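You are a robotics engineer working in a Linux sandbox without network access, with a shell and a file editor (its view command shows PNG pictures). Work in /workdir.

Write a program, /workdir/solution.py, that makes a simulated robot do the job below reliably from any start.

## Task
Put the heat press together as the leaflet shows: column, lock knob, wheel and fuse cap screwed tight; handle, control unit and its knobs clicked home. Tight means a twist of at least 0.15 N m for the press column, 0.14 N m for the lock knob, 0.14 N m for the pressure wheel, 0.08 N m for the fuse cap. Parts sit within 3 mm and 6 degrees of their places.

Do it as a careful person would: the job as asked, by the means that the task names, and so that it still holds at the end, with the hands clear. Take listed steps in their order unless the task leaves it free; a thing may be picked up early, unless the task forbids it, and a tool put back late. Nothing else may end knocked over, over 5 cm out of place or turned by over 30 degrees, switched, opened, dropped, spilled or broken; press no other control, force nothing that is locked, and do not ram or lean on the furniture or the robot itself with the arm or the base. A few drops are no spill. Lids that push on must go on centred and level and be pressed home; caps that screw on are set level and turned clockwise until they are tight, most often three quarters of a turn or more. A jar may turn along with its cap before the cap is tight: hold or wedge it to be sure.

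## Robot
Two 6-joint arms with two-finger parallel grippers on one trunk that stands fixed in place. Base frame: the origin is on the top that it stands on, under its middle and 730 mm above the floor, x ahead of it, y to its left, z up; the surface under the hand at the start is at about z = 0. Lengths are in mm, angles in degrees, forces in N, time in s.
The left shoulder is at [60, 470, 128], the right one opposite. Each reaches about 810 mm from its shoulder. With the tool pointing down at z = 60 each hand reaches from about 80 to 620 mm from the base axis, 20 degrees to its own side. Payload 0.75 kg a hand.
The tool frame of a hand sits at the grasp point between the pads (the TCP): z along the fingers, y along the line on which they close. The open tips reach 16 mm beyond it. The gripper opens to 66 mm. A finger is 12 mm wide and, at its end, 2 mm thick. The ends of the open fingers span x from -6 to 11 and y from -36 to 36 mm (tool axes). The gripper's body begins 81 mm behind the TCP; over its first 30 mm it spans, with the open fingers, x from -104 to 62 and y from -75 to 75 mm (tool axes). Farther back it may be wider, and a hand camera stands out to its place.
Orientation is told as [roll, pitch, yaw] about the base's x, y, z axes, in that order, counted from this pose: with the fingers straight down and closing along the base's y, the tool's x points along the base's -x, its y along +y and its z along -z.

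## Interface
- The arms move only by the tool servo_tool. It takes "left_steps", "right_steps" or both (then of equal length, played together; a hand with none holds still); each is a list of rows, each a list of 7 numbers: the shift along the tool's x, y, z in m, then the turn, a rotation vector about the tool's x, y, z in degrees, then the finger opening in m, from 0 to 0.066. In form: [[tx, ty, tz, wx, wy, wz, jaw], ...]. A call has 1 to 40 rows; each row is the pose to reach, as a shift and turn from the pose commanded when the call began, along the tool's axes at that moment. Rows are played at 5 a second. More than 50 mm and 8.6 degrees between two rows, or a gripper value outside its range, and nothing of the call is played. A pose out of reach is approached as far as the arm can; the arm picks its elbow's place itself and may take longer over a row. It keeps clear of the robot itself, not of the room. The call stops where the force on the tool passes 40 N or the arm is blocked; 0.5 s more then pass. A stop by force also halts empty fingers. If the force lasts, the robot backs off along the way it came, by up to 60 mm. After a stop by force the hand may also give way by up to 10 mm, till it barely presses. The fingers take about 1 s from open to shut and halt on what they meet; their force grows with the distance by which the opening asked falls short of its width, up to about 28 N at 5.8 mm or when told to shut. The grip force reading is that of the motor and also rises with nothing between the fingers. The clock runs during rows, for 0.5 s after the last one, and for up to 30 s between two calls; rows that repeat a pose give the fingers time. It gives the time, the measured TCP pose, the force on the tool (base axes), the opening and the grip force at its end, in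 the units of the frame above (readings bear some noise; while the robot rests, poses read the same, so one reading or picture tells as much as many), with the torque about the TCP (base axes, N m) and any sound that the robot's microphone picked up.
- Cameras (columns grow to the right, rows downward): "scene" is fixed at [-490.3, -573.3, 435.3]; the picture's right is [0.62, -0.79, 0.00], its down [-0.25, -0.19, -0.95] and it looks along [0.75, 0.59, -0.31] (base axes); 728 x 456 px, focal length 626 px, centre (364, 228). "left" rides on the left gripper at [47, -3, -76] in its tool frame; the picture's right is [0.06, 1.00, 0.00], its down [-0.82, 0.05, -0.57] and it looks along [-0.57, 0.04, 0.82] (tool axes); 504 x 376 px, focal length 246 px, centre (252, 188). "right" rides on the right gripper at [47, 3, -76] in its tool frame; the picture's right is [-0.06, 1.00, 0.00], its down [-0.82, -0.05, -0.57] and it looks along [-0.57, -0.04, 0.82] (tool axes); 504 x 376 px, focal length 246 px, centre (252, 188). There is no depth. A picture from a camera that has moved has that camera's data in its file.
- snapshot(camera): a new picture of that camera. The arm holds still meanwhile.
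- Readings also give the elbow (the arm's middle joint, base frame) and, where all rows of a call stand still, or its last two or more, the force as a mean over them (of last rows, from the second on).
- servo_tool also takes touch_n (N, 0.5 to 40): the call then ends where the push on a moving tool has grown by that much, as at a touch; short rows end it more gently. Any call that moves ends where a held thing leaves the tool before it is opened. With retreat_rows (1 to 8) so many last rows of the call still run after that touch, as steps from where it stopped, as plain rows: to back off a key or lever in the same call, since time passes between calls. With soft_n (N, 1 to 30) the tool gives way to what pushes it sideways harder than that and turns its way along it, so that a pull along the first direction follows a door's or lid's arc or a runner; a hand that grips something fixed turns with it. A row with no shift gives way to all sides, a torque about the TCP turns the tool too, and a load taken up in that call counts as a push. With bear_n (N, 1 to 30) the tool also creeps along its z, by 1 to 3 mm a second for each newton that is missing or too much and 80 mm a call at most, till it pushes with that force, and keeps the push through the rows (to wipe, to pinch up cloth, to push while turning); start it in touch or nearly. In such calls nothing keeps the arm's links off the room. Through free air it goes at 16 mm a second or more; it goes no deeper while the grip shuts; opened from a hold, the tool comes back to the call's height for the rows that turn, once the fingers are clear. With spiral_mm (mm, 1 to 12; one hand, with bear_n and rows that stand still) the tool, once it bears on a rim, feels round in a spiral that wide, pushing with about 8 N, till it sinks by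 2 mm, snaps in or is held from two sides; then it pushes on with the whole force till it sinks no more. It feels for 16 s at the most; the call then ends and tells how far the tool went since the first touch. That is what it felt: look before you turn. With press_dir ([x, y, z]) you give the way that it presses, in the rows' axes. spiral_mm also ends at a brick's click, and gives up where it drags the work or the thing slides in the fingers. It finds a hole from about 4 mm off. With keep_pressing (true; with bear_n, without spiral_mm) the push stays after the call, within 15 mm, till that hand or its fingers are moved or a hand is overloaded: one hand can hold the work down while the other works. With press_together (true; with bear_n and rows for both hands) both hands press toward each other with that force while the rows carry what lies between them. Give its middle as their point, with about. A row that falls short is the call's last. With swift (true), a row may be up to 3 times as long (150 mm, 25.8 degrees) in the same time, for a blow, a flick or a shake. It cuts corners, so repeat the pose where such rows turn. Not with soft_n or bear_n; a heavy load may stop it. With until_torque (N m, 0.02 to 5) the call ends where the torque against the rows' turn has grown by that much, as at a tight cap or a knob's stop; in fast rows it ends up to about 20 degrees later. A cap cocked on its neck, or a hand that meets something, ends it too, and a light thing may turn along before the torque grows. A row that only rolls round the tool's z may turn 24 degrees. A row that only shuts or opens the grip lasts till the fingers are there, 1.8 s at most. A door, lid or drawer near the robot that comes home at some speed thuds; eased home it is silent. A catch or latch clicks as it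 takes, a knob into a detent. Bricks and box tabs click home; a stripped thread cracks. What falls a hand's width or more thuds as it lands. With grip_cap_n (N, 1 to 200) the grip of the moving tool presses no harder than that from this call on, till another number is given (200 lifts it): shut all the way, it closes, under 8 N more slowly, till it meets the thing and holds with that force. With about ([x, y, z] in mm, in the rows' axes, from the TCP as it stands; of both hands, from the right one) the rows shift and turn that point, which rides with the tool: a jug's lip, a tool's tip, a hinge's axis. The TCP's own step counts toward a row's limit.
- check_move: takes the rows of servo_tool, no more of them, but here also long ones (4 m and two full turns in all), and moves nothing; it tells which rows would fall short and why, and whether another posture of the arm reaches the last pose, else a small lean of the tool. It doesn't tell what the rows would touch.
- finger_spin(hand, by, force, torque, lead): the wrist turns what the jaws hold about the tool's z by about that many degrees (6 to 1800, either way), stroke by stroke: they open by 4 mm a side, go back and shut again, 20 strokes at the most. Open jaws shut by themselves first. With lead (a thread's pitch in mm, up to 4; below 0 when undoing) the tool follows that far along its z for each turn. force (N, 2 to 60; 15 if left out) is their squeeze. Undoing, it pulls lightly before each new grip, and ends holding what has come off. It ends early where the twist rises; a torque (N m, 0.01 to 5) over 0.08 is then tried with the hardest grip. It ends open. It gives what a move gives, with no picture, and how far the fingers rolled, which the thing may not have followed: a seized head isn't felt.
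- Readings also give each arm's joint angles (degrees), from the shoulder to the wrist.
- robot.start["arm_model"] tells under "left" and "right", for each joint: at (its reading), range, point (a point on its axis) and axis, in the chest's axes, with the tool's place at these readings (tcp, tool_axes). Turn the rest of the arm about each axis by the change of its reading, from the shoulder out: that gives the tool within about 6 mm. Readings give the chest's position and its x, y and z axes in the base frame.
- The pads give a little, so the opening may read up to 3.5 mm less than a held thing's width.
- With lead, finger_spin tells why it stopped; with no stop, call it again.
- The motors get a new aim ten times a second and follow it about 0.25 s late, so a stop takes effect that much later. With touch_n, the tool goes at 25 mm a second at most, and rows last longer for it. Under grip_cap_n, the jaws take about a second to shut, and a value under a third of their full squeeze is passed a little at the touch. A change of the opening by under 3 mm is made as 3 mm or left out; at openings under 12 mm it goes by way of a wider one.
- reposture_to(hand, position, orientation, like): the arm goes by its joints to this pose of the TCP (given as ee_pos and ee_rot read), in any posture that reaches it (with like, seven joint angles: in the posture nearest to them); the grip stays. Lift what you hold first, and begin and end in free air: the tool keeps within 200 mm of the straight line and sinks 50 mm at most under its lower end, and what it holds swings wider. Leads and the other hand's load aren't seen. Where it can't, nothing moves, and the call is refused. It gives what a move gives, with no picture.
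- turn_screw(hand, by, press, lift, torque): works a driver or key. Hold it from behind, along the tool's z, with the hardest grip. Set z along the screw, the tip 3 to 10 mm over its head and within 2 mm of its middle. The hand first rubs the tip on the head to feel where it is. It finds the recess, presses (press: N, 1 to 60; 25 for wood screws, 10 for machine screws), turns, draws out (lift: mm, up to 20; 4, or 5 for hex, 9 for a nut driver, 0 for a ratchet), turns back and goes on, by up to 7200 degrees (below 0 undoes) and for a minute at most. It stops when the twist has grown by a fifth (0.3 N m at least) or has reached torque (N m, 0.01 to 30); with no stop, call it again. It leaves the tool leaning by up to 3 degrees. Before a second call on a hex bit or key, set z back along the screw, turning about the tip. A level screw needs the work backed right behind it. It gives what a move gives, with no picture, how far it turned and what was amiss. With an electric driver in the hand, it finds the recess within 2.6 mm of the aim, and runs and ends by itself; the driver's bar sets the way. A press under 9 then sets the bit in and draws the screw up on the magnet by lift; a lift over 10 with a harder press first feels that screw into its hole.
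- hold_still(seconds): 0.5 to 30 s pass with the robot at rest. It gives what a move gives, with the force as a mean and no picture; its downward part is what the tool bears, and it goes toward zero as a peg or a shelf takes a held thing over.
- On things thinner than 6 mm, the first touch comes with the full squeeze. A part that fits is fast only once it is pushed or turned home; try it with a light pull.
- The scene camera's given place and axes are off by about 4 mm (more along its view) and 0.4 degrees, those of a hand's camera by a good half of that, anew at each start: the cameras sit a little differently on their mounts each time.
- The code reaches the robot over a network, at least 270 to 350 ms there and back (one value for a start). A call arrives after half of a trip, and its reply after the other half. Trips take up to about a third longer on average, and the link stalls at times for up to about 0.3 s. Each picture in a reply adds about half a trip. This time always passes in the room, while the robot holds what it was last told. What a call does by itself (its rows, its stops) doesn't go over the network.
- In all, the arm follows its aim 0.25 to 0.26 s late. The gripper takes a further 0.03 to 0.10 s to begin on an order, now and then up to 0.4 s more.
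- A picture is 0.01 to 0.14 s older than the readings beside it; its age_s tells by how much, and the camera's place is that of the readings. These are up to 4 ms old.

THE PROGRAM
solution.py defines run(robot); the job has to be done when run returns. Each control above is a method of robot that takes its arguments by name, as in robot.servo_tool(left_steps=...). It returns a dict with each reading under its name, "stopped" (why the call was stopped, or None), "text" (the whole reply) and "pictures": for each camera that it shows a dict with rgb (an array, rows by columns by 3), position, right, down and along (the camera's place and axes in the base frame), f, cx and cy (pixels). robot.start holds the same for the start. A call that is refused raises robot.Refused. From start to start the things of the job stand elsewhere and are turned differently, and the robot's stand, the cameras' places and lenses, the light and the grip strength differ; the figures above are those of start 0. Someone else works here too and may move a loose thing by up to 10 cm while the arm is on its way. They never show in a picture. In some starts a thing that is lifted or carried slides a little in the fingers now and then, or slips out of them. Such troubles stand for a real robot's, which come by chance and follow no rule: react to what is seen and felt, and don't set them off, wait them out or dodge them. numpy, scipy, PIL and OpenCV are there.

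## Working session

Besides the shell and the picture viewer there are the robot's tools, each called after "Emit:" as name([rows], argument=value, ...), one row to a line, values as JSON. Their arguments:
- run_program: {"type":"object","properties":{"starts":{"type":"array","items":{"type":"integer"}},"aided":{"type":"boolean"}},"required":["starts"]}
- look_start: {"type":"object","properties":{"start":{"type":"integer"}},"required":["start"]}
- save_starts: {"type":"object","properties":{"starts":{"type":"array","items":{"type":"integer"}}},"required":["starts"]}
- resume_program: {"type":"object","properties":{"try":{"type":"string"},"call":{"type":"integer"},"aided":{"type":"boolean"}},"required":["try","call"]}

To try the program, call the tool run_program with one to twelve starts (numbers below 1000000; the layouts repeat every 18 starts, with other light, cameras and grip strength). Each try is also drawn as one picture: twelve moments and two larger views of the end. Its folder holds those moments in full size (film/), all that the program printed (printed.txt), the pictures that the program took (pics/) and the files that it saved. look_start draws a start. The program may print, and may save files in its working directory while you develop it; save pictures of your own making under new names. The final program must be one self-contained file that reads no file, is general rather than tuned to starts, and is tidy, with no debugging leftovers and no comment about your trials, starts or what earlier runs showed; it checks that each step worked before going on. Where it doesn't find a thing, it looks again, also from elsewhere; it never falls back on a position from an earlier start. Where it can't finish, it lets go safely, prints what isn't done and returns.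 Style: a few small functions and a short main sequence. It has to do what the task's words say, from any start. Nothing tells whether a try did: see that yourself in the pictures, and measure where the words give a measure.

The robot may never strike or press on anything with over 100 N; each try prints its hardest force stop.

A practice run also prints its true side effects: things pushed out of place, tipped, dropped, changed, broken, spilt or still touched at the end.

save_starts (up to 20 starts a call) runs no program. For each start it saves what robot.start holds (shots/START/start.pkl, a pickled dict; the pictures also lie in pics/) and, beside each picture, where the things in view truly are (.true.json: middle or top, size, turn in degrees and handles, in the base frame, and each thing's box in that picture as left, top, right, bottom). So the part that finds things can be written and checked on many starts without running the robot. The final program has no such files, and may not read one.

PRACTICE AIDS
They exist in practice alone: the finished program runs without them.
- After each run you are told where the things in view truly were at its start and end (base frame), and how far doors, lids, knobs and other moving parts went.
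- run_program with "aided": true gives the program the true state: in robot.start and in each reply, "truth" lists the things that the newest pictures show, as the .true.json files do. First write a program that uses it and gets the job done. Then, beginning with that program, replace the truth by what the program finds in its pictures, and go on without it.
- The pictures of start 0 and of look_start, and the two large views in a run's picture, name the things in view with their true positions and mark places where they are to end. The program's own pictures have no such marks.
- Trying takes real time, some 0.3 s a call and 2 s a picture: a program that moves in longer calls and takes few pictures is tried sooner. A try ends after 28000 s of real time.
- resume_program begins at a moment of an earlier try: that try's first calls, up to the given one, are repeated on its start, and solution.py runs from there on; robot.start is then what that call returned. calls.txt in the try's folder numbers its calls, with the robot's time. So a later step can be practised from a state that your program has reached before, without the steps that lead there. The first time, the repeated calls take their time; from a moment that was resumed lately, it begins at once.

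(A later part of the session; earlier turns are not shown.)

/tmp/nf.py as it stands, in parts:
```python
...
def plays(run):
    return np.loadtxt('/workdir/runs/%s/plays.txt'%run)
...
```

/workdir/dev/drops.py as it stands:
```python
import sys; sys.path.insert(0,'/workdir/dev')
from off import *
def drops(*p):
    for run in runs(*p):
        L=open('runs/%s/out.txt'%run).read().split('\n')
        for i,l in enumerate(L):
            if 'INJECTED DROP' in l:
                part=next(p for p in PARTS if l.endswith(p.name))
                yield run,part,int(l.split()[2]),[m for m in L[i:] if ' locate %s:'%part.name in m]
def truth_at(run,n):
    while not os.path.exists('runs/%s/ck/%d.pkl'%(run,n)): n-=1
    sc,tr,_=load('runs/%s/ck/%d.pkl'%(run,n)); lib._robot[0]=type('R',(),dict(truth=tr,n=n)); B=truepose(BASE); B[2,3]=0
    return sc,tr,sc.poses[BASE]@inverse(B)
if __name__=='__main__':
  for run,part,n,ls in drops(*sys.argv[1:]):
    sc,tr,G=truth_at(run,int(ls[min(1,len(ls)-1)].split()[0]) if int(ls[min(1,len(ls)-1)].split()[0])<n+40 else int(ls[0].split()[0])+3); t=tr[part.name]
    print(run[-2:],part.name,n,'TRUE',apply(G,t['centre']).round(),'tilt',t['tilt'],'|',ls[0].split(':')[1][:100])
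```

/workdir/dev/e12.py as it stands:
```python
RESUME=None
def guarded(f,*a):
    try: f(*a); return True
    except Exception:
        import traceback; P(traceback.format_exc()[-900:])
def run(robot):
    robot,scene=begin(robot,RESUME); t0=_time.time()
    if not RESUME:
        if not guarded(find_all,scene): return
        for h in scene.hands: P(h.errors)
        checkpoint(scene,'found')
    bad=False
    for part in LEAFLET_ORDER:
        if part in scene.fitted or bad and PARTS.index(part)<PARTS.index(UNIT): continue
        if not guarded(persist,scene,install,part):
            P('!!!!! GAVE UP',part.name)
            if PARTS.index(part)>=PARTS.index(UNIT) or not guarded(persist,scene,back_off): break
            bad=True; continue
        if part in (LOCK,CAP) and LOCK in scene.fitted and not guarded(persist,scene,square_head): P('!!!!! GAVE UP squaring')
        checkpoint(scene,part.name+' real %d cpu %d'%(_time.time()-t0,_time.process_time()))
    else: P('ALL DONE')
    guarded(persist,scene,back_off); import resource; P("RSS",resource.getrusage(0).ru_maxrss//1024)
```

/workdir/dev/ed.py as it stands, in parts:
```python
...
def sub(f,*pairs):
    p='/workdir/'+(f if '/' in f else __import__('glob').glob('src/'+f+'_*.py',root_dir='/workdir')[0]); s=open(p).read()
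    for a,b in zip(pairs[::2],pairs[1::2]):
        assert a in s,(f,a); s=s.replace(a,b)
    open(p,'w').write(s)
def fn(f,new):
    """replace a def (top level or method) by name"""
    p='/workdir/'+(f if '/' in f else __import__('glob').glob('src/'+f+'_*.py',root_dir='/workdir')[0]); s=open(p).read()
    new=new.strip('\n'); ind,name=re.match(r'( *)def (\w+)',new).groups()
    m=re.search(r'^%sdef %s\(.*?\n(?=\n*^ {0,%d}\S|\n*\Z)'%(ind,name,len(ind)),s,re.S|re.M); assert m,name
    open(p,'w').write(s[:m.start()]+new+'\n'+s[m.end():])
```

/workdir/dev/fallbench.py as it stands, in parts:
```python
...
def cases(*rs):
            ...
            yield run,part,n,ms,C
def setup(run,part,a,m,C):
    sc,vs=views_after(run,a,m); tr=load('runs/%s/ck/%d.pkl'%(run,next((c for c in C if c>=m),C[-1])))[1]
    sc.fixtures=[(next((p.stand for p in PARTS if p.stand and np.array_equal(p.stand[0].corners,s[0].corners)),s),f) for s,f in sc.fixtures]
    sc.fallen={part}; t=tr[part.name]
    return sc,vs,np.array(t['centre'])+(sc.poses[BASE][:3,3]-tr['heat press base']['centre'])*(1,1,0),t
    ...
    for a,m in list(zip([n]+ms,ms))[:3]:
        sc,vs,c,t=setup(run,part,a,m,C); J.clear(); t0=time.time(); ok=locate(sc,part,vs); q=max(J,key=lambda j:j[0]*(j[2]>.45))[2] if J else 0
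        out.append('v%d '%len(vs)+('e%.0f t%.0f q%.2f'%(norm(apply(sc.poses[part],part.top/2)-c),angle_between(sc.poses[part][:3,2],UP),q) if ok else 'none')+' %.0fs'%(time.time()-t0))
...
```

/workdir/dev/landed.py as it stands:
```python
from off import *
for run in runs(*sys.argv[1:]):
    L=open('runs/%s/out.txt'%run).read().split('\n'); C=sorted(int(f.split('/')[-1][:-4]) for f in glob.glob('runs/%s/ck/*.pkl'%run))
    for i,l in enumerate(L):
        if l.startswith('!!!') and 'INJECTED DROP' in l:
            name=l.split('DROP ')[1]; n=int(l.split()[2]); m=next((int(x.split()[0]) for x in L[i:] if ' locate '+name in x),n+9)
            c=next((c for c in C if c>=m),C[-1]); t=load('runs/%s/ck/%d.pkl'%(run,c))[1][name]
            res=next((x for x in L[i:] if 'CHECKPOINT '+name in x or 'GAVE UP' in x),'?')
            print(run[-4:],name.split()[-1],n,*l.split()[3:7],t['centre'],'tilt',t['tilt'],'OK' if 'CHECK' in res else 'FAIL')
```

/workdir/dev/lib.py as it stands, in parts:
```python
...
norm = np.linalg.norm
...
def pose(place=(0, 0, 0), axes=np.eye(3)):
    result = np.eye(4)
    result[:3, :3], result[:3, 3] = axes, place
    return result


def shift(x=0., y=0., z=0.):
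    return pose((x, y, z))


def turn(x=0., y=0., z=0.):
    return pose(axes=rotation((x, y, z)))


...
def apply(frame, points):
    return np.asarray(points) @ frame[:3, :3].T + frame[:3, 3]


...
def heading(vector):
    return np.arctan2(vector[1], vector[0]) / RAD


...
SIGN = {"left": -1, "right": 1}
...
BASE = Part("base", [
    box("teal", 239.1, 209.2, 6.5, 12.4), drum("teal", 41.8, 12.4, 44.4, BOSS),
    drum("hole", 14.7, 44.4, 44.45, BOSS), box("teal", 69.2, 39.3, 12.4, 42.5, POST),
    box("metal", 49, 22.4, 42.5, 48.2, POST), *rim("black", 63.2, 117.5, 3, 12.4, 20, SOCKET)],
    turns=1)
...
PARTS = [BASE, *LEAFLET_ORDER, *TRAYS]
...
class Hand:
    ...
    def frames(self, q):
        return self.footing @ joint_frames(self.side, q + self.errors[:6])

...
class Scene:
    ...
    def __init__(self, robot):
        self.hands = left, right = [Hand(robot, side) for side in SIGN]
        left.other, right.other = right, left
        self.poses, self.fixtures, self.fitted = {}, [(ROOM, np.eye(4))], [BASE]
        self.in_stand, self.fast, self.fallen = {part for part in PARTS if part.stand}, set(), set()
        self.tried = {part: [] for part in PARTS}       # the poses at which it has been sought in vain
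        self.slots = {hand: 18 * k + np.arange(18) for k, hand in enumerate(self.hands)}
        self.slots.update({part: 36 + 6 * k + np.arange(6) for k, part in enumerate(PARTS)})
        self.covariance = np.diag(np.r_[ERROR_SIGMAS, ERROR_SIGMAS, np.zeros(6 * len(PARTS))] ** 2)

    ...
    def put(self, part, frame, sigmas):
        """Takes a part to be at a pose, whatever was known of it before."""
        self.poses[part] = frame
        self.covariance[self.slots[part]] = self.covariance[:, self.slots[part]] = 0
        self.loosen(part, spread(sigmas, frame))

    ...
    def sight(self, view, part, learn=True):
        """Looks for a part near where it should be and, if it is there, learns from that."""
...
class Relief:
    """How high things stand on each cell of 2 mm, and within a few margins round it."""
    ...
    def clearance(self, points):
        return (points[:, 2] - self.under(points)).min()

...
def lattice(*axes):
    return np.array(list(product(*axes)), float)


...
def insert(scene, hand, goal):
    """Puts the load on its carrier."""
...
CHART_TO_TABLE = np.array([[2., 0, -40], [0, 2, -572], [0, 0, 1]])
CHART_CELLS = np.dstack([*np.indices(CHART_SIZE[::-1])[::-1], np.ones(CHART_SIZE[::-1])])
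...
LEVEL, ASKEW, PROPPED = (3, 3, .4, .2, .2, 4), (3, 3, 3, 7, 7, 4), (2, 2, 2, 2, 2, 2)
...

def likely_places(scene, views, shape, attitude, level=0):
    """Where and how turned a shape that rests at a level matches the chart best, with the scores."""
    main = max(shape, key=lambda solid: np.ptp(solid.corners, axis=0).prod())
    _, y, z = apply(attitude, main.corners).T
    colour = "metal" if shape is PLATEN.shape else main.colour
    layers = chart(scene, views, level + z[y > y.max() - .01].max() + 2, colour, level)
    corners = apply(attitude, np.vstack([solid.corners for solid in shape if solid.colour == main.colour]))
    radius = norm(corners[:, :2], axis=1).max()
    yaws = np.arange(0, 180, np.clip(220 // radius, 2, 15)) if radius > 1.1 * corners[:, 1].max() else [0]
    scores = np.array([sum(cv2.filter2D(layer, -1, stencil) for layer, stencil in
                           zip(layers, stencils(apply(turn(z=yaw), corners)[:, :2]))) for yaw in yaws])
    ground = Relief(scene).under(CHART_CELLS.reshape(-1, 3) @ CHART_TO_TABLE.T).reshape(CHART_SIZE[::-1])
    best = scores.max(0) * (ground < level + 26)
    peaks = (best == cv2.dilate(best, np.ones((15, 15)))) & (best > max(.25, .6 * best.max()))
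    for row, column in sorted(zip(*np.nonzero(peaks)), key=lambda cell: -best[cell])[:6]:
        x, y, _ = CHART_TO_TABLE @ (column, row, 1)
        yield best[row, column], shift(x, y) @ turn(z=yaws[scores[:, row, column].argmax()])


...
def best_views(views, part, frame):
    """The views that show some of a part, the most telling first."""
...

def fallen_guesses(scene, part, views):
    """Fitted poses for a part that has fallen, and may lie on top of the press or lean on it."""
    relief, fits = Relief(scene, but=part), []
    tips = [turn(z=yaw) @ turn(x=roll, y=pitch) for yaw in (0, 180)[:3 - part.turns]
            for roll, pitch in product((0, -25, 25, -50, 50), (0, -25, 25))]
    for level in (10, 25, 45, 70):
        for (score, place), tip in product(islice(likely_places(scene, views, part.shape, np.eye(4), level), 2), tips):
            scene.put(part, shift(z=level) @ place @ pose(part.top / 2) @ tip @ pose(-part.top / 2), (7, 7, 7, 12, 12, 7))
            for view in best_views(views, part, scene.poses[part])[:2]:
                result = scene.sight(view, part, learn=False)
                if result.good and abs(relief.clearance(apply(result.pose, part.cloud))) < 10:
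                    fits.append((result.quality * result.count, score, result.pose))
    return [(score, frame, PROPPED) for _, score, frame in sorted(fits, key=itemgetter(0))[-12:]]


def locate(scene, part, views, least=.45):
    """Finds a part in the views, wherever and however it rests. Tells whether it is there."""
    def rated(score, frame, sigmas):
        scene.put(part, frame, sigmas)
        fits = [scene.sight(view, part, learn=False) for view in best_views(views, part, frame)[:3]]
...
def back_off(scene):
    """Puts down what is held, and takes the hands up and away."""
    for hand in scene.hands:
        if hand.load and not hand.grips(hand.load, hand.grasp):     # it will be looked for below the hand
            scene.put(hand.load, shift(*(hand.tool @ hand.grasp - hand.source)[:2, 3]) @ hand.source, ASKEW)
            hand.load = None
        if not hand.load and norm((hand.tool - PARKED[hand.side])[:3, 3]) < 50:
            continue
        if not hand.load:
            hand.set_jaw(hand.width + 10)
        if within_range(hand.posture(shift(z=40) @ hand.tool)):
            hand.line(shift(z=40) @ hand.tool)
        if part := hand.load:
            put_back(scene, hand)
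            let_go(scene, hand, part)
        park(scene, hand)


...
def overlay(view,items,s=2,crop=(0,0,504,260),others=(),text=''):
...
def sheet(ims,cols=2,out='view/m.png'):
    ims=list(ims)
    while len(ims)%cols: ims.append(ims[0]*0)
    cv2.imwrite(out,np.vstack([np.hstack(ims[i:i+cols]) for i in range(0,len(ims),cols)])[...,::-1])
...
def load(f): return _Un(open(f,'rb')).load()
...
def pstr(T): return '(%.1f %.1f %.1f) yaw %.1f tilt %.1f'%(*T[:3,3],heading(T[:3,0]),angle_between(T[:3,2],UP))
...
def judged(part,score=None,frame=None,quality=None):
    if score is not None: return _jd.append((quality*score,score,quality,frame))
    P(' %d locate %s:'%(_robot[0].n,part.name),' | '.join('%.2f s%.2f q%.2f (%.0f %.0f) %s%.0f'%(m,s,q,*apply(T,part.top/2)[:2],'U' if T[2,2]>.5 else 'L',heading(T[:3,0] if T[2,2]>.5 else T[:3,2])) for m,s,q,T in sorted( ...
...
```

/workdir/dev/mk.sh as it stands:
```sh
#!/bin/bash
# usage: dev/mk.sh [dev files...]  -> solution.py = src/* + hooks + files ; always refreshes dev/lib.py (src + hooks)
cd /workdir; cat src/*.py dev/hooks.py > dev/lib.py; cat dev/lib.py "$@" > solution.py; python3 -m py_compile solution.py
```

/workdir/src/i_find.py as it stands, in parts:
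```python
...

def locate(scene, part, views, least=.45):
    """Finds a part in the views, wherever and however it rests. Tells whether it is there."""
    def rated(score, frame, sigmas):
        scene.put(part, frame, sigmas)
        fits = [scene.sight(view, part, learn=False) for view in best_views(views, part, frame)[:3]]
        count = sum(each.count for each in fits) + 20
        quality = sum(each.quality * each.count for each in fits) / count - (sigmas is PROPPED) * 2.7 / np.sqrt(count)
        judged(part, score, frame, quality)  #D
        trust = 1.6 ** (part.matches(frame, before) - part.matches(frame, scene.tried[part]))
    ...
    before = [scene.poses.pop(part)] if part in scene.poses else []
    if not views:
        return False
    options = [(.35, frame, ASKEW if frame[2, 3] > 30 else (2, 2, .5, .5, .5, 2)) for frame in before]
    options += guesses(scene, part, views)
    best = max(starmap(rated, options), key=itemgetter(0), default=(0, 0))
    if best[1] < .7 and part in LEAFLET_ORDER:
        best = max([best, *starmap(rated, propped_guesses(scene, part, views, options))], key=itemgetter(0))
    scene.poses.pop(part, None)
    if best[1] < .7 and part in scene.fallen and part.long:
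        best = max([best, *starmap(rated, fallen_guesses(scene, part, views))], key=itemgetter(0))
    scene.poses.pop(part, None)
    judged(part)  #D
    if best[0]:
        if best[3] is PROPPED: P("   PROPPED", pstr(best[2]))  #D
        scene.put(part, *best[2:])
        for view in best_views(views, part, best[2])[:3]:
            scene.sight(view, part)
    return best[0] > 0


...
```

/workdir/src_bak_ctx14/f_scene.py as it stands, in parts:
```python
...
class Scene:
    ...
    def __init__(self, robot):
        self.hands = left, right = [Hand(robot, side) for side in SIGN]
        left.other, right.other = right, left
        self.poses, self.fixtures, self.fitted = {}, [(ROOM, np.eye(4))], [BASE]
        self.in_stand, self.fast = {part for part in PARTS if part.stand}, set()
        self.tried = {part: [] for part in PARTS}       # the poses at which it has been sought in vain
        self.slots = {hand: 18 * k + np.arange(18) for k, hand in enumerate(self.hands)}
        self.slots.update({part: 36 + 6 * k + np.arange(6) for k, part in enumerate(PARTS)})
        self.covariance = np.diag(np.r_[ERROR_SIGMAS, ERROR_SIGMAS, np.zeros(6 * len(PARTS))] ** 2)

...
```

```bash
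cd /workdir; cat dev/ed.py; cat dev/dropview.py | head -40; sed -n 1,200p dev/hooks.py | head -150
```

```text
import re
def sub(f,*pairs):
    p='/workdir/'+(f if '/' in f else __import__('glob').glob('src/'+f+'_*.py',root_dir='/workdir')[0]); s=open(p).read()
    for a,b in zip(pairs[::2],pairs[1::2]):
        assert a in s,(f,a); s=s.replace(a,b)
    open(p,'w').write(s)
def fn(f,new):
    """replace a def (top level or method) by name"""
    p='/workdir/'+(f if '/' in f else __import__('glob').glob('src/'+f+'_*.py',root_dir='/workdir')[0]); s=open(p).read()
    new=new.strip('\n'); ind,name=re.match(r'( *)def (\w+)',new).groups()
    m=re.search(r'^%sdef %s\(.*?\n(?=\n*^ {0,%d}\S|\n*\Z)'%(ind,name,len(ind)),s,re.S|re.M); assert m,name
    open(p,'w').write(s[:m.start()]+new+'\n'+s[m.end():])
import sys; sys.path.insert(0,'/workdir/dev')
from drops import *
def views_after(run,n,upto,sc=None):
    vs=[]
    for s in snaps(run):
        if n<s<=upto:
            s2=load('runs/%s/ck/%d.pkl'%(run,s-1))[0]; sc=sc or s2
            for a,b in zip(sc.hands,s2.hands): a.q=b.q
            vs.append(view_at(run,sc,s))
    return sc,vs
def case(run,part,n,ls):
    m=int(ls[0].split()[0]); _,tr,G=truth_at(run,m+3); t=tr[part.name]; sc,vs=views_after(run,n,m)
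    sc.fixtures=[(next((p.stand for p in PARTS if p.stand and np.array_equal(p.stand[0].corners,s[0].corners)),s),f) for s,f in sc.fixtures]
    B=truepose(BASE); return sc,vs,np.array(t['centre'])+(sc.poses[BASE]-B)[:3,3]*(1,1,0),t
if __name__=='__main__':
  ims=[]
  for run,part,n,ls in drops('045'):
    if part not in (COLUMN,ROD,FUSE,SPRING,LOCK,HEAT_KNOB): continue
    sc,vs,c,t=case(run,part,n,ls)
    v=max(vs,key=lambda v:v.shows(v.pixels(apply(inverse(v.camera),c+lattice((-15,15),(-15,15),[0])))).sum()); p=apply(inverse(v.camera),c); u=v.pixels(p); h=max(part.size.max()*.7,30)*v.focal/p[2]
    im=cv2.warpAffine(np.clip(v.image,0,255).astype(np.uint8),np.array([[110/h,0,110-u[0]*110/h],[0,110/h,110-u[1]*110/h]]),(220,220),flags=cv2.INTER_CUBIC)
    cv2.putText(im,run[-2:]+' '+part.name,(2,10),0,.4,(255,0,0)); ims.append((PARTS.index(part),im))
  sheet([i for _,i in sorted(ims,key=lambda x:x[0])],7)
# ======== dev hooks (not part of the final program)
import pickle as _pk, time as _time, os as _os
np.set_printoptions(suppress=True,linewidth=220,precision=2)
_out=None
def P(*a):
    global _out
    if _out is None: _out=open('out.txt','w')
    print(*a,file=_out,flush=True)
_scene=[]
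class Rec:
    def __init__(s,r): s._r=r; s.start=r.start; s.Refused=r.Refused; s.n=0; s.log=[('start',{},r.start)]; s.truth={t['name']:t for t in r.start.get('truth') or []}
    def __getattr__(s,k):
        f=getattr(s._r,k)
        def g(**kw):
            s.n+=1
            if k=='snapshot' and _scene: _os.makedirs('ck',exist_ok=True); save((_scene[0],s.truth,s.n-1),'ck/%d.pkl'%(s.n-1))
            try: d=f(**kw)
            except s.Refused as e: P('   REFUSED',s.n,k,str(e)[:300]); raise
            s.truth.update({t['name']:t for t in d.get('truth') or []})
            x=[l for l in d['text'].split('\n') if not l.startswith(('right_','left_','chest','left joints','right joints','truth','time_s','taken','stops so far'))]
            if x and k!='check_move': P('   [%d %s t=%s]'%(s.n,k,d.get('time_s')),' / '.join(x)[:400])
            return d
        return g
    def __reduce__(s): return (dict,())
    def dump(s): _pk.dump(s.log,open('rec.pkl','wb'))
def tpose(robot,name):
    t=robot.truth[name]; return shift(t['centre'][0],t['centre'][1],t['foot_top_z'][0])@turn(z=t['yaw'])
def tstr(robot,name):
    t=robot.truth.get(name); return t and '%s %s yaw %s tilt %s z %s'%(name,t['centre'],t['yaw'],t['tilt'],t['foot_top_z'])
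def overlay(view,items,s=2,crop=(0,0,504,260),others=(),text=''):
    im=view.image*(1-.5*(cv2.morphologyEx(view.hidden,cv2.MORPH_GRADIENT,np.ones((2,2)))[...,None]*np.array([-4,1,1])))
    im=cv2.resize(np.clip(im,0,255).astype(np.uint8),None,fx=s,fy=s,interpolation=cv2.INTER_CUBIC); C=inverse(view.camera)
    for i,(shape,T) in enumerate(items):
        o=visible_outline(view,shape,C@T,[(a,C@b) for a,b in list(others)+items[:i]+items[i+1:]])
        if len(o.points)<2: continue
        g,sc=nearest_edges(view,o,1.5)
        for uv,a,b in zip(o.pixels,g,sc): cv2.circle(im,tuple(np.round(((uv+.5)*s-.5)*8).astype(int).tolist()),6,(0,255,0) if b>.25 and abs(a)<1 else (255,0,255),-1,cv2.LINE_AA,3)
    im=im[int(crop[1]*s):int(crop[3]*s),int(crop[0]*s):int(crop[2]*s)].copy()
    if text: cv2.rectangle(im,(0,0),(7*len(text),13),(0,0,0),-1); cv2.putText(im,text,(1,10),0,.38,(255,255,0))
    return im
def sheet(ims,cols=2,out='view/m.png'):
    ims=list(ims)
    while len(ims)%cols: ims.append(ims[0]*0)
    cv2.imwrite(out,np.vstack([np.hstack(ims[i:i+cols]) for i in range(0,len(ims),cols)])[...,::-1])
def _vget(s): d=dict(s.__dict__); d['image']=np.clip(d['image']*.85+.5,0,255).astype(np.uint8); return d
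def _vset(s,d): s.__dict__.update(d); s.image=d['image'].astype(np.float32)/np.float32(.85)
View.__getstate__=_vget; View.__setstate__=_vset
class _Pk(_pk.Pickler):
    def persistent_id(s,o): return o.__name__ if isinstance(o,type) and globals().get(o.__name__) is o and o.__module__==View.__module__ else None
class _Un(_pk.Unpickler):
    def persistent_load(s,n): return globals()[n]
def save(o,f): _Pk(open(f,'wb')).dump(o)
def load(f): return _Un(open(f,'rb')).load()
Scene.tried={part:[] for part in PARTS}

_T={'base':'heat press base'}; _shots=[]; _robot=[None]
def truepose(part):
    t=_robot[0].truth.get(_T.get(part.name,part.name))
    if t is None: return None
    if t['tilt']>60: return pose(t['centre'])@turn(y=90)@pose(-part.top/2)
    return shift(t['centre'][0],t['centre'][1],sum(t['foot_top_z'])/2-t['size'][2]/2)@turn(z=t['yaw']+(90 if part in(ARM,UNIT) else 0))
def pstr(T): return '(%.1f %.1f %.1f) yaw %.1f tilt %.1f'%(*T[:3,3],heading(T[:3,0]),angle_between(T[:3,2],UP))
def seen(scene,view,part,guess,result,what='see'):
    r=_robot[0]; t=r.truth.get(_T.get(part.name,part.name)); T=scene.poses.get(part,result.pose)
    tr=' err %s tilt %s/%.1f'%(np.round(apply(T,(0,0,t['size'][2]/2))-t['centre'],1),t['tilt'],angle_between(T[:3,2],UP)) if t else ''
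    P(' %d %s %s q%.2f n%d d%s%s'%(r.n,what,part.name,result.quality,result.count,np.round(to_twist(inverse(guess)@result.pose),1),tr))
    _os.makedirs('o',exist_ok=True)
    cv2.imwrite('o/%04d_%s_%s.jpg'%(r.n,what,part.name.split()[-1]),overlay(view,[(scene.shape(part),result.pose)],1.5,(0,0,504,300),text='%d %s %s %.2f'%(r.n,what,part.name,result.quality))[...,::-1])
def _pid(s,o):
    if isinstance(o,Part): return 'part:'+o.name+'2'*(o is TRAYS[1])
    return o.__name__ if isinstance(o,type) and globals().get(o.__name__) is o and o.__module__==View.__module__ else None
_Pk.persistent_id=_pid
_Un.persistent_load=lambda s,n: TRAYS[1] if n=='part:tray2' else next(p for p in PARTS if p.name==n[5:]) if n.startswith('part:') else globals()[n]
def checkpoint(scene,tag):
    r=_robot[0]; P('== CHECKPOINT',tag,'call',r.n); _os.makedirs('ck',exist_ok=True); save((scene,r.truth,r.n),'ck/%d.pkl'%r.n)
def begin(robot,resume=None):
    robot=_robot[0]=Rec(robot)
    if not resume: _scene[:]=[Scene(robot)]; return robot,_scene[0]
    scene,robot.truth,robot.n=load('/workdir/runs/%s/ck/%d.pkl'%resume)
    for h in scene.hands: h.robot=robot; h.__dict__.setdefault('clicks',0)
    _scene.append(scene); return robot,scene

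def played(h,rows):
    with open('plays.txt','a') as f: print(_robot[0].n,SIGN[h.side],PARTS.index(h.load) if h.load else 0,*np.round(np.r_[rows[max(len(rows)-5,0)],rows[-1],h.q,h.force,h.torque],3),file=f)
_ms=[]
def settling(miss,k,tol):
    if k==0: _ms.clear()
    _ms.append('%.1f'%norm(miss))
    if norm(miss)<tol and k>0 or k==7: P('   settle',*_ms)
_tw=[]
def twisting(h,end):
    _tw.append('%.2f/%.1f'%(-h.torque@h.tool[:3,2],abs(h.command[5]-h.q[5])))
    if end: P('   %d twist'%_robot[0].n,*_tw,'w',h.width); _tw.clear()
def tmiss(part):
    a,b=truepose(part),truepose(part.carrier)
    return '' if a is None or b is None else 'TRUE miss %s'%(a-b@part.seat)[:3,3].round(1)
_jd=[]
def judged(part,score=None,frame=None,quality=None):
    if score is not None: return _jd.append((quality*score,score,quality,frame))
    P(' %d locate %s:'%(_robot[0].n,part.name),' | '.join('%.2f s%.2f q%.2f (%.0f %.0f) %s%.0f'%(m,s,q,*apply(T,part.top/2)[:2],'U' if T[2,2]>.5 else 'L',heading(T[:3,0] if T[2,2]>.5 else T[:3,2])) for m,s,q,T in sorted(_jd,key=lambda j:-j[0])[:3])); _jd.clear()
def surveyed(views): save((views[:12],views[12:],_robot[0].truth),'survey.pkl')
```

```bash
cd /workdir; cat > /tmp/e.py <<'EOF'
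import sys; sys.path.insert(0,'/workdir/dev')
from ed import *
sub('f','''        self.in_stand, self.fast, self.fallen = {part for part in PARTS if part.stand}, set(), set()
''','''        self.in_stand, self.fast = {part for part in PARTS if part.stand}, set()
        self.fallen = {}        # the poses at which parts have slipped out of the fingers
''')
sub('i','def likely_places(scene, views, shape, attitude, level=0):','def likely_places(scene, views, shape, attitude, level=0, region=True):',
 'best = scores.max(0) * (ground < level + 26)','best = scores.max(0) * (ground < level + 26) * region')
fn('i','''
def fallen_guesses(scene, part, views):
    """Fitted poses for a part that has fallen, and may lie on top of the press or lean on it."""
    relief, lost, fits = Relief(scene, but=part), scene.fallen[part], []
    near = norm(CHART_CELLS @ CHART_TO_TABLE[:2].T - lost[:2, 3], axis=2) < 130
    tips = [turn(z=yaw) @ turn(x=roll, y=pitch) for yaw in (0, 180)[:3 - part.turns]
            for roll, pitch in product((0, -25, 25, -50, 50), (0, -25, 25))]
    for level in (10, 25, 45, 70):
        places = [*islice(likely_places(scene, views, part.shape, np.eye(4), level, near), 2),
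                  (.3, shift(*lost[:2, 3]) @ turn(z=heading(lost[:3, 0])))]
        for (score, place), tip in product(places, tips):
            start = shift(z=level) @ place @ pose(part.top / 2) @ tip @ pose(-part.top / 2)
            scene.put(part, start, (7, 7, 7, 12, 12, 7))
            for view in best_views(views, part, start)[:2]:
                result = scene.sight(view, part, learn=False)
                if result.good and abs(relief.clearance(apply(result.pose, part.cloud))) < 10:
                    fits.append((result.quality * result.count, score, result.pose))
    return [(score, frame, PROPPED) for _, score, frame in sorted(fits, key=itemgetter(0))[-12:]]
''')
sub('j','''            scene.put(hand.load, shift(*(hand.tool @ hand.grasp - hand.source)[:2, 3]) @ hand.source, ASKEW)
''','''            lost = scene.fallen[hand.load] = hand.tool @ hand.grasp
            scene.put(hand.load, shift(*(lost - hand.source)[:2, 3]) @ hand.source, ASKEW)
''')
sub('dev/fallbench.py','''    sc.fallen={part}; t=tr[part.name]''','''    sc.fallen={part:lostpose(run,part,n0,C)}; t=tr[part.name]''',
 'def setup(run,part,a,m,C):','''def lostpose(run,part,n,C):
    s=load('runs/%s/ck/%d.pkl'%(run,max(c for c in C if c<n)))[0]; h=next(h for h in s.hands if h.load is part)
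    r=[np.array(l.split(),float) for l in open('runs/%s/plays.txt'%run) if int(l.split()[0])<=n and int(l.split()[1])==SIGN[h.side]][-1]
    return h.frames(r[15:21])[-1]@h.grasp
def setup(run,part,a,m,C,n0):''','setup(run,part,a,m,C); J','setup(run,part,a,m,C,n); J')
EOF
python3 /tmp/e.py && dev/mk.sh dev/e12.py && (timeout 550 python3 dev/fallbench.py 0/2 050 2013unit 2008platen 2017platen 2006platen 2015platen 2004pad 2009pad 2013head > /tmp/a0 2>&1 & timeout 550 python3 dev/fallbench.py 1/2 050 2013unit 2008platen 2017platen 2006platen 2015platen 2004pad 2009pad 2013head > /tmp/a1 2>&1; wait; cat /tmp/a0 /tmp/a1)
```

```text
2009 pad tilt 1 v2 e1 t1 q0.78 27s | v12 e2 t0 q0.65 22s | v2 e36 t90 q0.76 23s
2013 unit tilt 0 v2 none 45s | v12 none 44s | v12 none 37s
2004 pad tilt 0 v2 e1 t0 q0.74 18s | v12 e1 t2 q0.71 26s | v2 e1 t2 q0.64 23s
2006 platen tilt 43 v2 e29 t5 q0.46 47s | v12 e4 t46 q0.57 56s | v2 e2 t46 q0.65 51s
2008 platen tilt 53 v2 none 40s | v12 e3 t58 q0.59 43s | v2 e471 t90 q0.67 42s
2013 head tilt 0 v2 e1 t0 q0.69 44s | v12 e1 t1 q0.62 26s | v12 e2 t2 q0.64 30s
2015 platen tilt 174 v2 e1 t8 q0.64 48s
```

```bash
cd /workdir; (timeout 500 python3 dev/fallbench.py 0/1 050 2017platen > /tmp/a0 2>&1 &  python3 dev/landed.py 050 | grep FAIL; wait; cat /tmp/a0); ls runs/050_start2013/film | head -20
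```

```text
2004 pad 349 row 15 z 77 [292.0, 163.0, 65.0] tilt 0 FAIL
2006 platen 228 row 10 z 101 [328.0, 173.0, 38.0] tilt 43 FAIL
2008 platen 243 row 16 z 98 [418.0, 69.0, 41.0] tilt 53 FAIL
2009 pad 358 row 18 z 77 [320.0, -9.0, 65.0] tilt 1 FAIL
2013 head 406 row 13 z 105 [304.0, -23.0, 117.0] tilt 0 FAIL
2013 unit 954 row 10 z 188 [342.0, -158.0, 50.0] tilt 0 FAIL
2015 platen 239 row 7 z 149 [222.0, 295.0, 20.0] tilt 174 FAIL
2017 platen 244 row 10 z 98 [398.0, 252.0, 44.0] tilt 33 FAIL
2017 platen tilt 33 v2 none 37s | v12 none 30s | v2 e848 t90 q0.47 12s
00_0s.png
01_57s.png
02_191s.png
03_300s.png
04_571s.png
05_879s.png
06_1213s.png
07_1519s.png
08_2098s.png
09_2620s.png
10_3405s.png
11_3639s.png
```

```bash
cd /workdir; cat > /tmp/v.py <<'EOF'
import sys; sys.path.insert(0,'/workdir/dev')
from fallbench import *
ims=[]
for run,part,n,ms,C in cases('050'):
    if run[-4:]+part.name.split()[-1] not in ('2013unit','2017platen','2008platen','2006platen'): continue
    sc,vs,c,t=setup(run,part,n,ms[0],C,n)
    print(run,part.name,c,t['yaw'],pstr(sc.fallen[part]),'base',pstr(sc.poses[BASE]))
    for v in vs: ims.append(cv2.resize(np.clip(v.image,0,255).astype(np.uint8),None,fx=.8,fy=.8))
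sheet(ims,4)
EOF
python3 /tmp/v.py
```

```text
050_start2006 lower platen [331.46 170.98  38.  ] -38.0 (310.7 114.1 101.3) yaw -35.8 tilt 4.8 base (352.5 74.0 -0.0) yaw -95.7 tilt 0.1
050_start2008 lower platen [412.36  67.04  41.  ] 171.0 (410.4 20.9 98.5) yaw -21.3 tilt 0.3 base (360.4 55.0 0.0) yaw 99.0 tilt 0.2
050_start2013 control unit [ 341.99 -156.25   50.  ] -25.0 (358.3 -140.2 188.0) yaw 64.3 tilt 0.3 base (351.0 -68.2 0.1) yaw -85.9 tilt 0.1
050_start2017 lower platen [398.04 253.55  44.  ] -125.0 (389.3 193.6 98.1) yaw 50.7 tilt 0.2 base (341.0 157.5 -0.0) yaw 170.3 tilt 0.1
```

View /workdir/view/m.png

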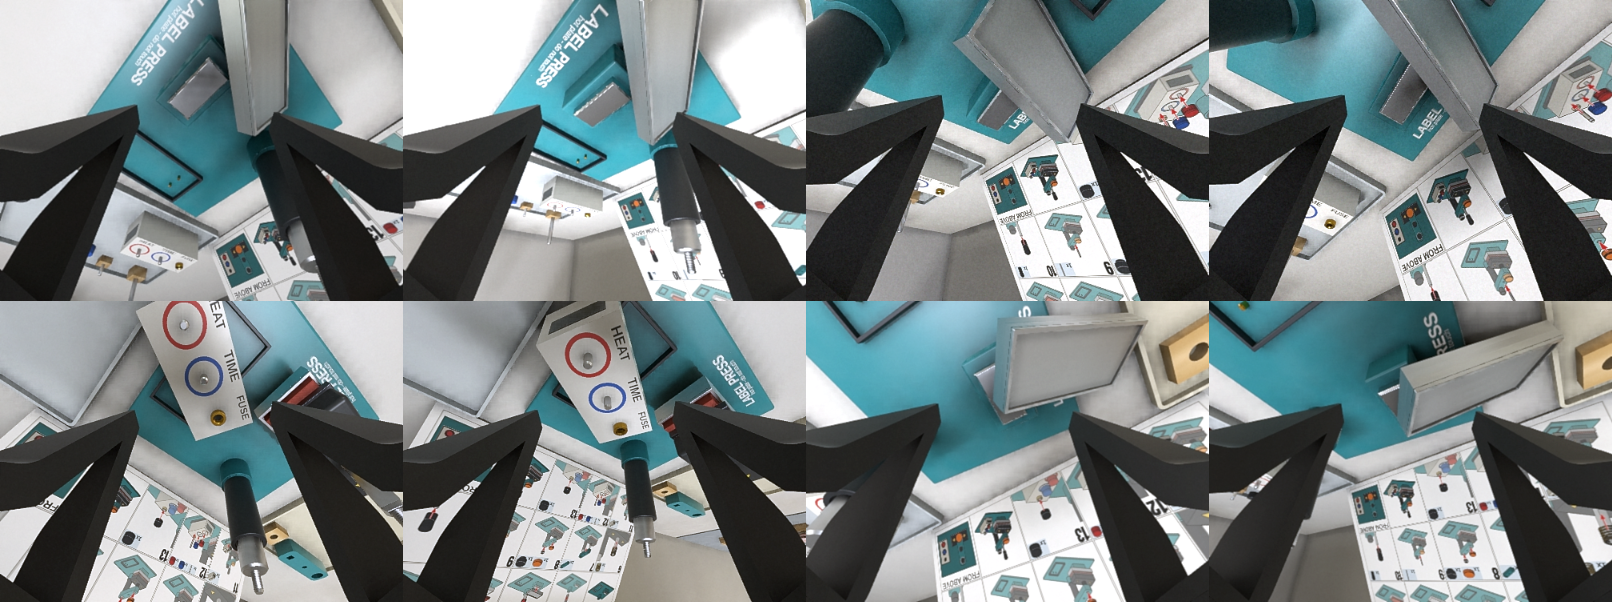

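```bash
cd /workdir; cp -r src /tmp/src_chart; cp src_bak_ctx14/i_find.py src/i_find.py; cat > /tmp/e.py <<'EOF'
import sys; sys.path.insert(0,'/workdir/dev')
from ed import *
sub('i','''def locate(scene, part, views, least=.45):''','''def landings(scene, part):
    """The poses in which a long part may come to rest, level or leaning, round where it has fallen."""
    relief, lost = Relief(scene, but=part), scene.fallen[part]
    underside = lattice(np.linspace(-.5, .5, 30), np.linspace(-.5, .5, 14), [0]) * part.size
    tips = [turn(x=roll, y=pitch) @ pose(-part.top / 2) for roll, pitch in product(range(-54, 55, 9), range(-36, 37, 9))]
    for x, y, yaw in lattice(range(-65, 66, 13), range(-65, 66, 13), (-12, 0, 12)):
        frames = [shift(*lost[:2, 3] + (x, y)) @ turn(z=heading(lost[:3, 0]) + yaw) @ tip for tip in tips]
        rests = [(-relief.clearance(apply(frame, underside)), frame) for frame in frames]
        height, frame = min(rests, key=itemgetter(0))
        yield shift(z=height) @ frame


def fallen_guesses(scene, part, views):
    """The landings that fit the views best, for a part that may lie on top of the press or lean on it."""
    fits = []
    for frame in landings(scene, part):
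        scene.put(part, frame, (7, 7, 4, 8, 8, 7))
        fits += [scene.sight(view, part, learn=False) for view in best_views(views, part, frame)[:2]]
    return [(.35, each.pose, PROPPED) for each in sorted(fits, key=lambda each: each.good * each.quality * each.count)[-12:]]


def locate(scene, part, views, least=.45):''',
'''    scene.poses.pop(part, None)
    judged(part)  #D
''','''    if best[1] < .7 and part in scene.fallen and part.long:
        best = max([best, *starmap(rated, fallen_guesses(scene, part, views))], key=itemgetter(0))
    scene.poses.pop(part, None)
    judged(part)  #D
''')
EOF
python3 /tmp/e.py && dev/mk.sh dev/e12.py && (timeout 570 python3 dev/fallbench.py 0/1 050 2013unit 2008platen 2017platen  > /tmp/a0 2>&1 & timeout 570 python3 dev/fallbench.py 0/1 050 2006platen 2004pad 2013head 2009pad > /tmp/a1 2>&1; wait; cat /tmp/a0 /tmp/a1)
```

```text
2008 platen tilt 53 v2 e4 t53 q0.63 170s | v12 e3 t58 q0.59 113s | v2 e2 t58 q0.62 143s
2004 pad tilt 0 v2 e1 t5 q0.72 76s | v12 e1 t1 q0.71 76s | v2 e1 t1 q0.64 71s
```

```bash
cd /workdir; cat > /tmp/e.py <<'EOF'
import sys; sys.path.insert(0,'/workdir/dev')
from ed import *
fn('i','''
def landings(scene, part):
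    """The poses in which a long part may come to rest, level or leaning, round where it has fallen."""
    relief, lost = Relief(scene, but=part), scene.fallen[part]
    underside = lattice(np.linspace(-.5, .5, 30), np.linspace(-.5, .5, 14), [0]) * part.size
    tips = [turn(z=heading(lost[:3, 0])) @ turn(x=roll, y=pitch) @ pose(-part.top / 2)
            for roll, pitch in product(range(-54, 55, 9), range(-36, 37, 9))]
    for place in lost[:2, 3] + lattice(range(-64, 65, 16), range(-64, 65, 16)):
        frames = [shift(*place) @ tip for tip in tips]
        room, frame = max(((relief.clearance(apply(frame, underside)), frame) for frame in frames), key=itemgetter(0))
        yield shift(z=-room) @ frame
''')
sub('i','scene.put(part, frame, (7, 7, 4, 8, 8, 7))','scene.put(part, frame, (8, 8, 4, 8, 8, 9))')
EOF
python3 /tmp/e.py && dev/mk.sh dev/e12.py && (timeout 570 python3 dev/fallbench.py 0/1 050 2013unit 2008platen 2017platen 2015platen > /tmp/a0 2>&1 & timeout 570 python3 dev/fallbench.py 0/1 050 2006platen 2004pad 2013head 2009pad > /tmp/a1 2>&1; wait; cat /tmp/a0 /tmp/a1)
```

```text
2008 platen tilt 53 v2 none 43s | v12 e18 t44 q0.55 36s | v2 e4 t55 q0.49 42s
2013 unit tilt 0 v2 none 31s | v12 none 29s | v12 none 28s
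2015 platen tilt 174 v2 e4 t7 q0.58 42s
2017 platen tilt 33 v2 e2 t33 q0.58 48s | v12 e2 t33 q0.50 41s | v2 e848 t90 q0.47 10s
2004 pad tilt 0 v2 e1 t0 q0.73 20s | v12 e1 t2 q0.71 26s | v2 e1 t1 q0.64 19s
2006 platen tilt 43 v2 e20 t48 q0.48 45s | v12 e2 t45 q0.59 40s | v2 e3 t46 q0.65 40s
2009 pad tilt 1 v2 e1 t1 q0.78 23s | v12 e3 t0 q0.65 25s | v2 e36 t90 q0.76 22s
2013 head tilt 0 v2 e1 t0 q0.69 43s | v12 e1 t0 q0.61 33s | v12 e2 t2 q0.64 25s
```

```bash
cd /workdir; cat > /tmp/v.py <<'EOF'
import sys; sys.path.insert(0,'/workdir/dev')
from fallbench import *
ims=[]
for run,part,n,ms,C in cases('050'):
    if run[-4:]+part.name.split()[-1] not in ('2013unit',): continue
    sc,vs,c,t=setup(run,part,n,ms[0],C,n); print(t)
    T=shift(c[0],c[1],t['foot_top_z'][0])@turn(z=t['yaw']+90)
    for s in (2,5,8):
      for v in vs:
        sc.put(part,T,(s,s,4,s,s,s)); r=sc.sight(v,part,learn=False); print(s,r.quality,r.count,r.good,pstr(r.pose))
        if s==5: ims.append(overlay(v,[(part.shape,r.pose)],1.5,(0,0,504,300)))
    for f in landings(sc,part):
        if norm((f-T)[:2,3])<18: print(pstr(f))
sheet(ims,2)
EOF
python3 /tmp/v.py; cat src/d_fit.py
```

```text
{'name': 'control unit', 'centre': [342.0, -158.0, 50.0], 'size': [56.0, 110.0, 57.0], 'yaw': -25.0, 'tilt': 0, 'foot_top_z': [21.0, 78.0]}
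2 0.9522292993630573 313 True (346.7 -153.6 21.3) yaw 65.0 tilt 0.4
2 0.8952380952380953 314 True (347.0 -153.9 20.9) yaw 64.9 tilt 0.4
5 0.946031746031746 314 True (347.0 -153.6 21.2) yaw 65.0 tilt 0.5
5 0.9022082018927445 316 True (347.1 -153.9 20.9) yaw 64.9 tilt 0.5
8 0.946031746031746 314 True (347.0 -153.6 21.2) yaw 65.0 tilt 0.6
8 0.9022082018927445 316 True (347.1 -153.9 20.9) yaw 64.9 tilt 0.5
# ---------------------------------------------------------------- fitting outlines to pictures

def channel_sum(values):
    return values[..., 0] + values[..., 1] + values[..., 2]


def tint(rgb):
    """Log brightness and two hues, which shade hardly changes."""
    rgb = np.asarray(rgb, np.float32)
    total = np.maximum(channel_sum(rgb), 0) + 40
    return np.stack([.35 * np.log(total), 2 * (rgb[..., 0] - rgb[..., 1]) / total,
                     2 * (rgb[..., 2] - rgb[..., 1]) / total], -1)


TINTS = tint(list(COLOURS.values()))


def white_balanced(rgb):
    """The picture with its greys made neutral and about as bright as the table."""
    pixels = rgb[::3, ::3].reshape(-1, 3).astype(float)
    low, high = pixels.min(1), pixels.max(1)
    greys = pixels[(low > 70) & (high < 250) & (low > .68 * high)]
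    if len(greys) < 50:
        return rgb.astype(np.float32)
    cast = np.median(greys / greys.mean(1, keepdims=True), 0)
    return (rgb / cast / np.clip(np.percentile(greys, 60) / 195, .75, 1.2)).astype(np.float32)


class View:
    """A hand camera's picture with the posture in which it was taken."""

    def __init__(self, hand, picture):
        self.hand, self.q, self.opening = hand, hand.q, hand.width
        self.image = white_balanced(picture["rgb"])
        self.focal, self.centre = picture["f"], np.array([picture["cx"], picture["cy"]]) - .5
        self.hidden = self.finger_mask()

    @property
    def tool(self):
        return self.hand.frames(self.q)[-1]

    @property
    def camera(self):
        return self.tool @ self.hand.mount

    def pixels(self, points):
        return self.centre + self.focal * points[..., :2] / np.maximum(points[..., 2:], 1)

    def rays(self, pixels):
        return unit(np.c_[(pixels - self.centre) / self.focal, np.ones(len(pixels))])

    def shows(self, pixels):
        size = np.array(self.hidden.shape[::-1])
        u, v = np.clip(pixels.round(), 0, size - 1).astype(int).T
        return (pixels > 3).all(1) & (pixels < size - 4).all(1) & (self.hidden[v, u] == 0)

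    def finger_mask(self):
        blade = [(-.3, 0, 14.3), (9.7, 0, 14.3), (9.7, 1.5, 14.3), (20.5, 26, -40),
                 (-26, 7, -58), (-26, 60, -58), (20, 40, -55)]
        knuckle = [(19, 12, -29), (21, 17, -33), (22, 30, -33), (22, 50, -35), (10, 8, -55),
                   (20, 50, -55)]
        mask = np.zeros(self.image.shape[:2], np.uint8)
        for corners, side in product((blade, knuckle), (1, -1)):
            corners = np.add(corners, (0, self.opening / 2, 0)) * (1, side, 1)
            outline = self.pixels(apply(inverse(self.hand.mount), corners))
            cv2.fillConvexPoly(mask, cv2.convexHull(outline.round().astype(np.int32)), 1)
        return cv2.dilate(mask, np.ones((7, 7), np.uint8))


def cast_rays(scene, rays):
    """Distance and colour of what each ray meets first; the scene is in the camera's frame."""
    depth, colour = np.full(len(rays), np.inf), np.zeros(len(rays), int)
    for shape, frame in scene:
        eye, along = inverse(frame)[:3, 3], rays @ frame[:3, :3]
        for solid in shape:
            offset = solid.centre - eye
            near = np.flatnonzero(offset @ offset - (along @ offset) ** 2 < solid.radius ** 2)
            slope = along[near] @ solid.normals.T + 1e-12
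            cut = (solid.offsets - solid.normals @ eye) / slope
            entry = np.where(slope < 0, cut, -np.inf).max(1)
            hit = (entry < np.where(slope > 0, cut, np.inf).min(1)) & (entry > 0) \
                & (entry < depth[near])
            depth[near[hit]], colour[near[hit]] = entry[hit], list(COLOURS).index(solid.colour)
    return depth, colour


@dataclass
class Outline:
    """Points on a shape's visible edges, their normals in the picture and the step in tint there."""
    points: np.ndarray
    pixels: np.ndarray
    normals: np.ndarray
    steps: np.ndarray
    border: np.ndarray


def visible_outline(view, shape, frame, others, gap=3):
    edges = np.vstack([solid.edges for solid in shape])
    to_eye = inverse(frame)[:3, 3] - (edges[:, :3] + edges[:, 3:6]) / 2
    first, second = ((edges[:, k:k + 3] * to_eye).sum(1) > 0 for k in (6, 9))
    drawn = (first != second) | (first & second & (edges[:, 12] > 0))
    span = edges[:, 3:6] - edges[:, :3]
    length = norm(np.cross(span, to_eye), axis=1) / (to_eye ** 2).sum(1) * view.focal / gap * drawn
    ends = np.cumsum(length)
    marks = np.arange(.5, ends[-1])
    edge = np.searchsorted(ends, marks)
    points = edges[edge, 3:6] - ((ends[edge] - marks) / length[edge])[:, None] * span[edge]
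    seen = apply(frame, points)
    keep = (seen[:, 2] > 15) & view.shows(view.pixels(seen))
    points, seen, edge = points[keep], seen[keep], edge[keep]
    pixels = view.pixels(seen)
    normals = unit(view.pixels(apply(frame, points + 1e-3 * span[edge])) - pixels)[:, ::-1] * (1, -1)
    rays = view.rays(np.vstack([pixels, pixels - .7 * normals, pixels + .7 * normals]))
    depth, colour = (a.reshape(3, -1) for a in cast_rays([(shape, frame), *others], rays))
    keep = depth[0] > norm(seen, axis=1) - .6
    return Outline(points[keep], pixels[keep], normals[keep],
                   np.nan_to_num(TINTS[colour[2]] - TINTS[colour[1]])[keep], (colour[1] != colour[2])[keep])


def edge_scores(outline, change):
    """From 0 to 1, how well changes of tint (points x places x 3) match the outline's edges."""
    size = norm(outline.steps, axis=1)[:, None]
    coloured = (change * outline.steps[:, None]).sum(2) / (size ** 2 + 1e-6)
    plain = np.where(outline.border, .7, .35)[:, None] * np.tanh(norm(change, axis=2) / .08)
    return np.where(size > .15, np.tanh(2.5 * np.maximum(coloured, 0)), plain)


def sample(image, pixels):
    return cv2.remap(image, pixels.astype(np.float32), None, cv2.INTER_LINEAR,
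                     borderMode=cv2.BORDER_REPLICATE)


def best_slide(view, outline, reach):
    """The shift in the picture that lays the outline best on the edges there."""
    stride = max(reach / 16, 1)
    steps = np.arange(-reach, reach + .1, stride)
    slides = np.stack(np.meshgrid(steps, steps), -1).reshape(-1, 2)
    tints = tint(cv2.GaussianBlur(view.image, (0, 0), .7))
    places, across = outline.pixels[:, None] + slides, outline.normals[:, None] * (.7 + .6 * stride)
    scores = edge_scores(outline, sample(tints, places + across) - sample(tints, places - across))
    scores = np.where(sample(view.hidden, places) > 0, .2, scores).mean(0)
    return slides[np.argmax(scores * (1 - .15 * (slides ** 2).sum(1) / reach ** 2))]


def nearest_edges(view, outline, reach):
    """For each outline point the best edge across it: its distance in pixels and its score."""
    steps = np.arange(-reach - 1.5, reach + 1.6, .5)
    places = outline.pixels[:, None] + outline.normals[:, None] * steps[:, None]
    along = outline.normals[:, None, ::-1] * (1, -1)
    profile = sum(sample(view.image, places + k * along) for k in (-1, 0, 1)) / 3
    profile = cv2.GaussianBlur(profile, (5, 1), 1)
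    contrast, tints = norm(profile[:, 4:] - profile[:, :-4], axis=2), tint(profile)
    before, here, after = contrast[:, :-2], contrast[:, 1:-1], contrast[:, 2:]
    scores = edge_scores(outline, tints[:, 6:] - tints[:, :-6])
    scores *= (here >= before) & (here > after) & (sample(view.hidden, places)[:, 3:-3] == 0)
    peaks = steps[3:-3] + .25 * (before - after) / np.minimum(before - 2 * here + after, -1e-6)
    best = np.arange(len(scores)), np.argmax(scores * np.exp(-.4 * (steps[3:-3] / reach) ** 2), 1)
    return np.clip(peaks[best], -reach - 1, reach + 1), scores[best]


def pixel_jacobian(view, frame, points, directions):
    """How far the points move in the picture along the directions with a twist of the frame."""
    seen = apply(frame, points)
    slope = np.c_[directions, -(directions * seen[:, :2]).sum(1) / seen[:, 2]]
    slope = (slope * view.focal / seen[:, 2:]) @ frame[:3, :3]
    return np.c_[slope, np.cross(points, slope) * RAD]


@dataclass
class Fit:
    """A fitted pose, what the picture tells about its twist, and the share of edges found."""
    pose: np.ndarray
    information: np.ndarray
    quality: float = 0.
    count: int = 0

    @property
    def good(self):
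        return self.quality > .5 and self.quality * self.count > 8


def snap_to_edges(view, shape, guess, covariance, others, reaches):
    """Moves a shape from the guess, as far as the covariance allows, onto edges ever nearer."""
    to_camera = inverse(view.camera)
    others = [(other, to_camera @ frame) for other, frame in others]
    start, prior, twist = to_camera @ guess, np.linalg.inv(covariance), np.zeros(6)
    for reach in reaches:
        frame = start @ from_twist(twist)
        outline = visible_outline(view, shape, frame, others)
        if len(outline.points) < 8:
            return Fit(guess, np.zeros((6, 6)))
        jacobian = pixel_jacobian(view, frame, outline.points, outline.normals)
        doubt = 1.5 + 2.5 * np.sqrt(((jacobian @ covariance) * jacobian).sum(1).mean())
        if reach is None:
            slide = best_slide(view, outline, min(doubt, 45))
            gaps, scores, reach = outline.normals @ slide, np.ones(len(jacobian)), 100
        else:
            reach = min(reach, np.ceil(doubt))
            gaps, scores = nearest_edges(view, outline, reach)
        step = np.zeros(6)
        for scale in np.maximum(reach * np.array([.6, .4, .25, .2]), .45):
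            weights = scores ** 2 / (1 + ((gaps - jacobian @ step) / scale) ** 2) / min(scale, 1) / 2
            information = jacobian.T @ (jacobian * weights[:, None])
            step = np.linalg.solve(information + prior, jacobian.T @ (weights * gaps) - prior @ twist)
        twist = to_twist(from_twist(twist) @ from_twist(step))
    found = ((np.abs(gaps - jacobian @ step) < 1) & (scores > .25))[outline.border]
    surprise = max(twist @ prior @ twist - 6, 0) / 150
    return Fit(guess @ from_twist(twist), information, found.sum() / (len(found) + 1) - surprise, len(found))


def fit(view, shape, guess, covariance, others=()):
    """Fits a shape by a wide search and, unless that is convincing, also by a narrow one."""
    wide = snap_to_edges(view, shape, guess, covariance, others, (None, 8, 5, 3, 2, 1.5))
    if wide.quality > .85 or not wide.count:
        return wide
    narrow = snap_to_edges(view, shape, guess, covariance, others, (3, 2, 2, 1.5))
    return max(wide, narrow, key=lambda each: each.quality)
```

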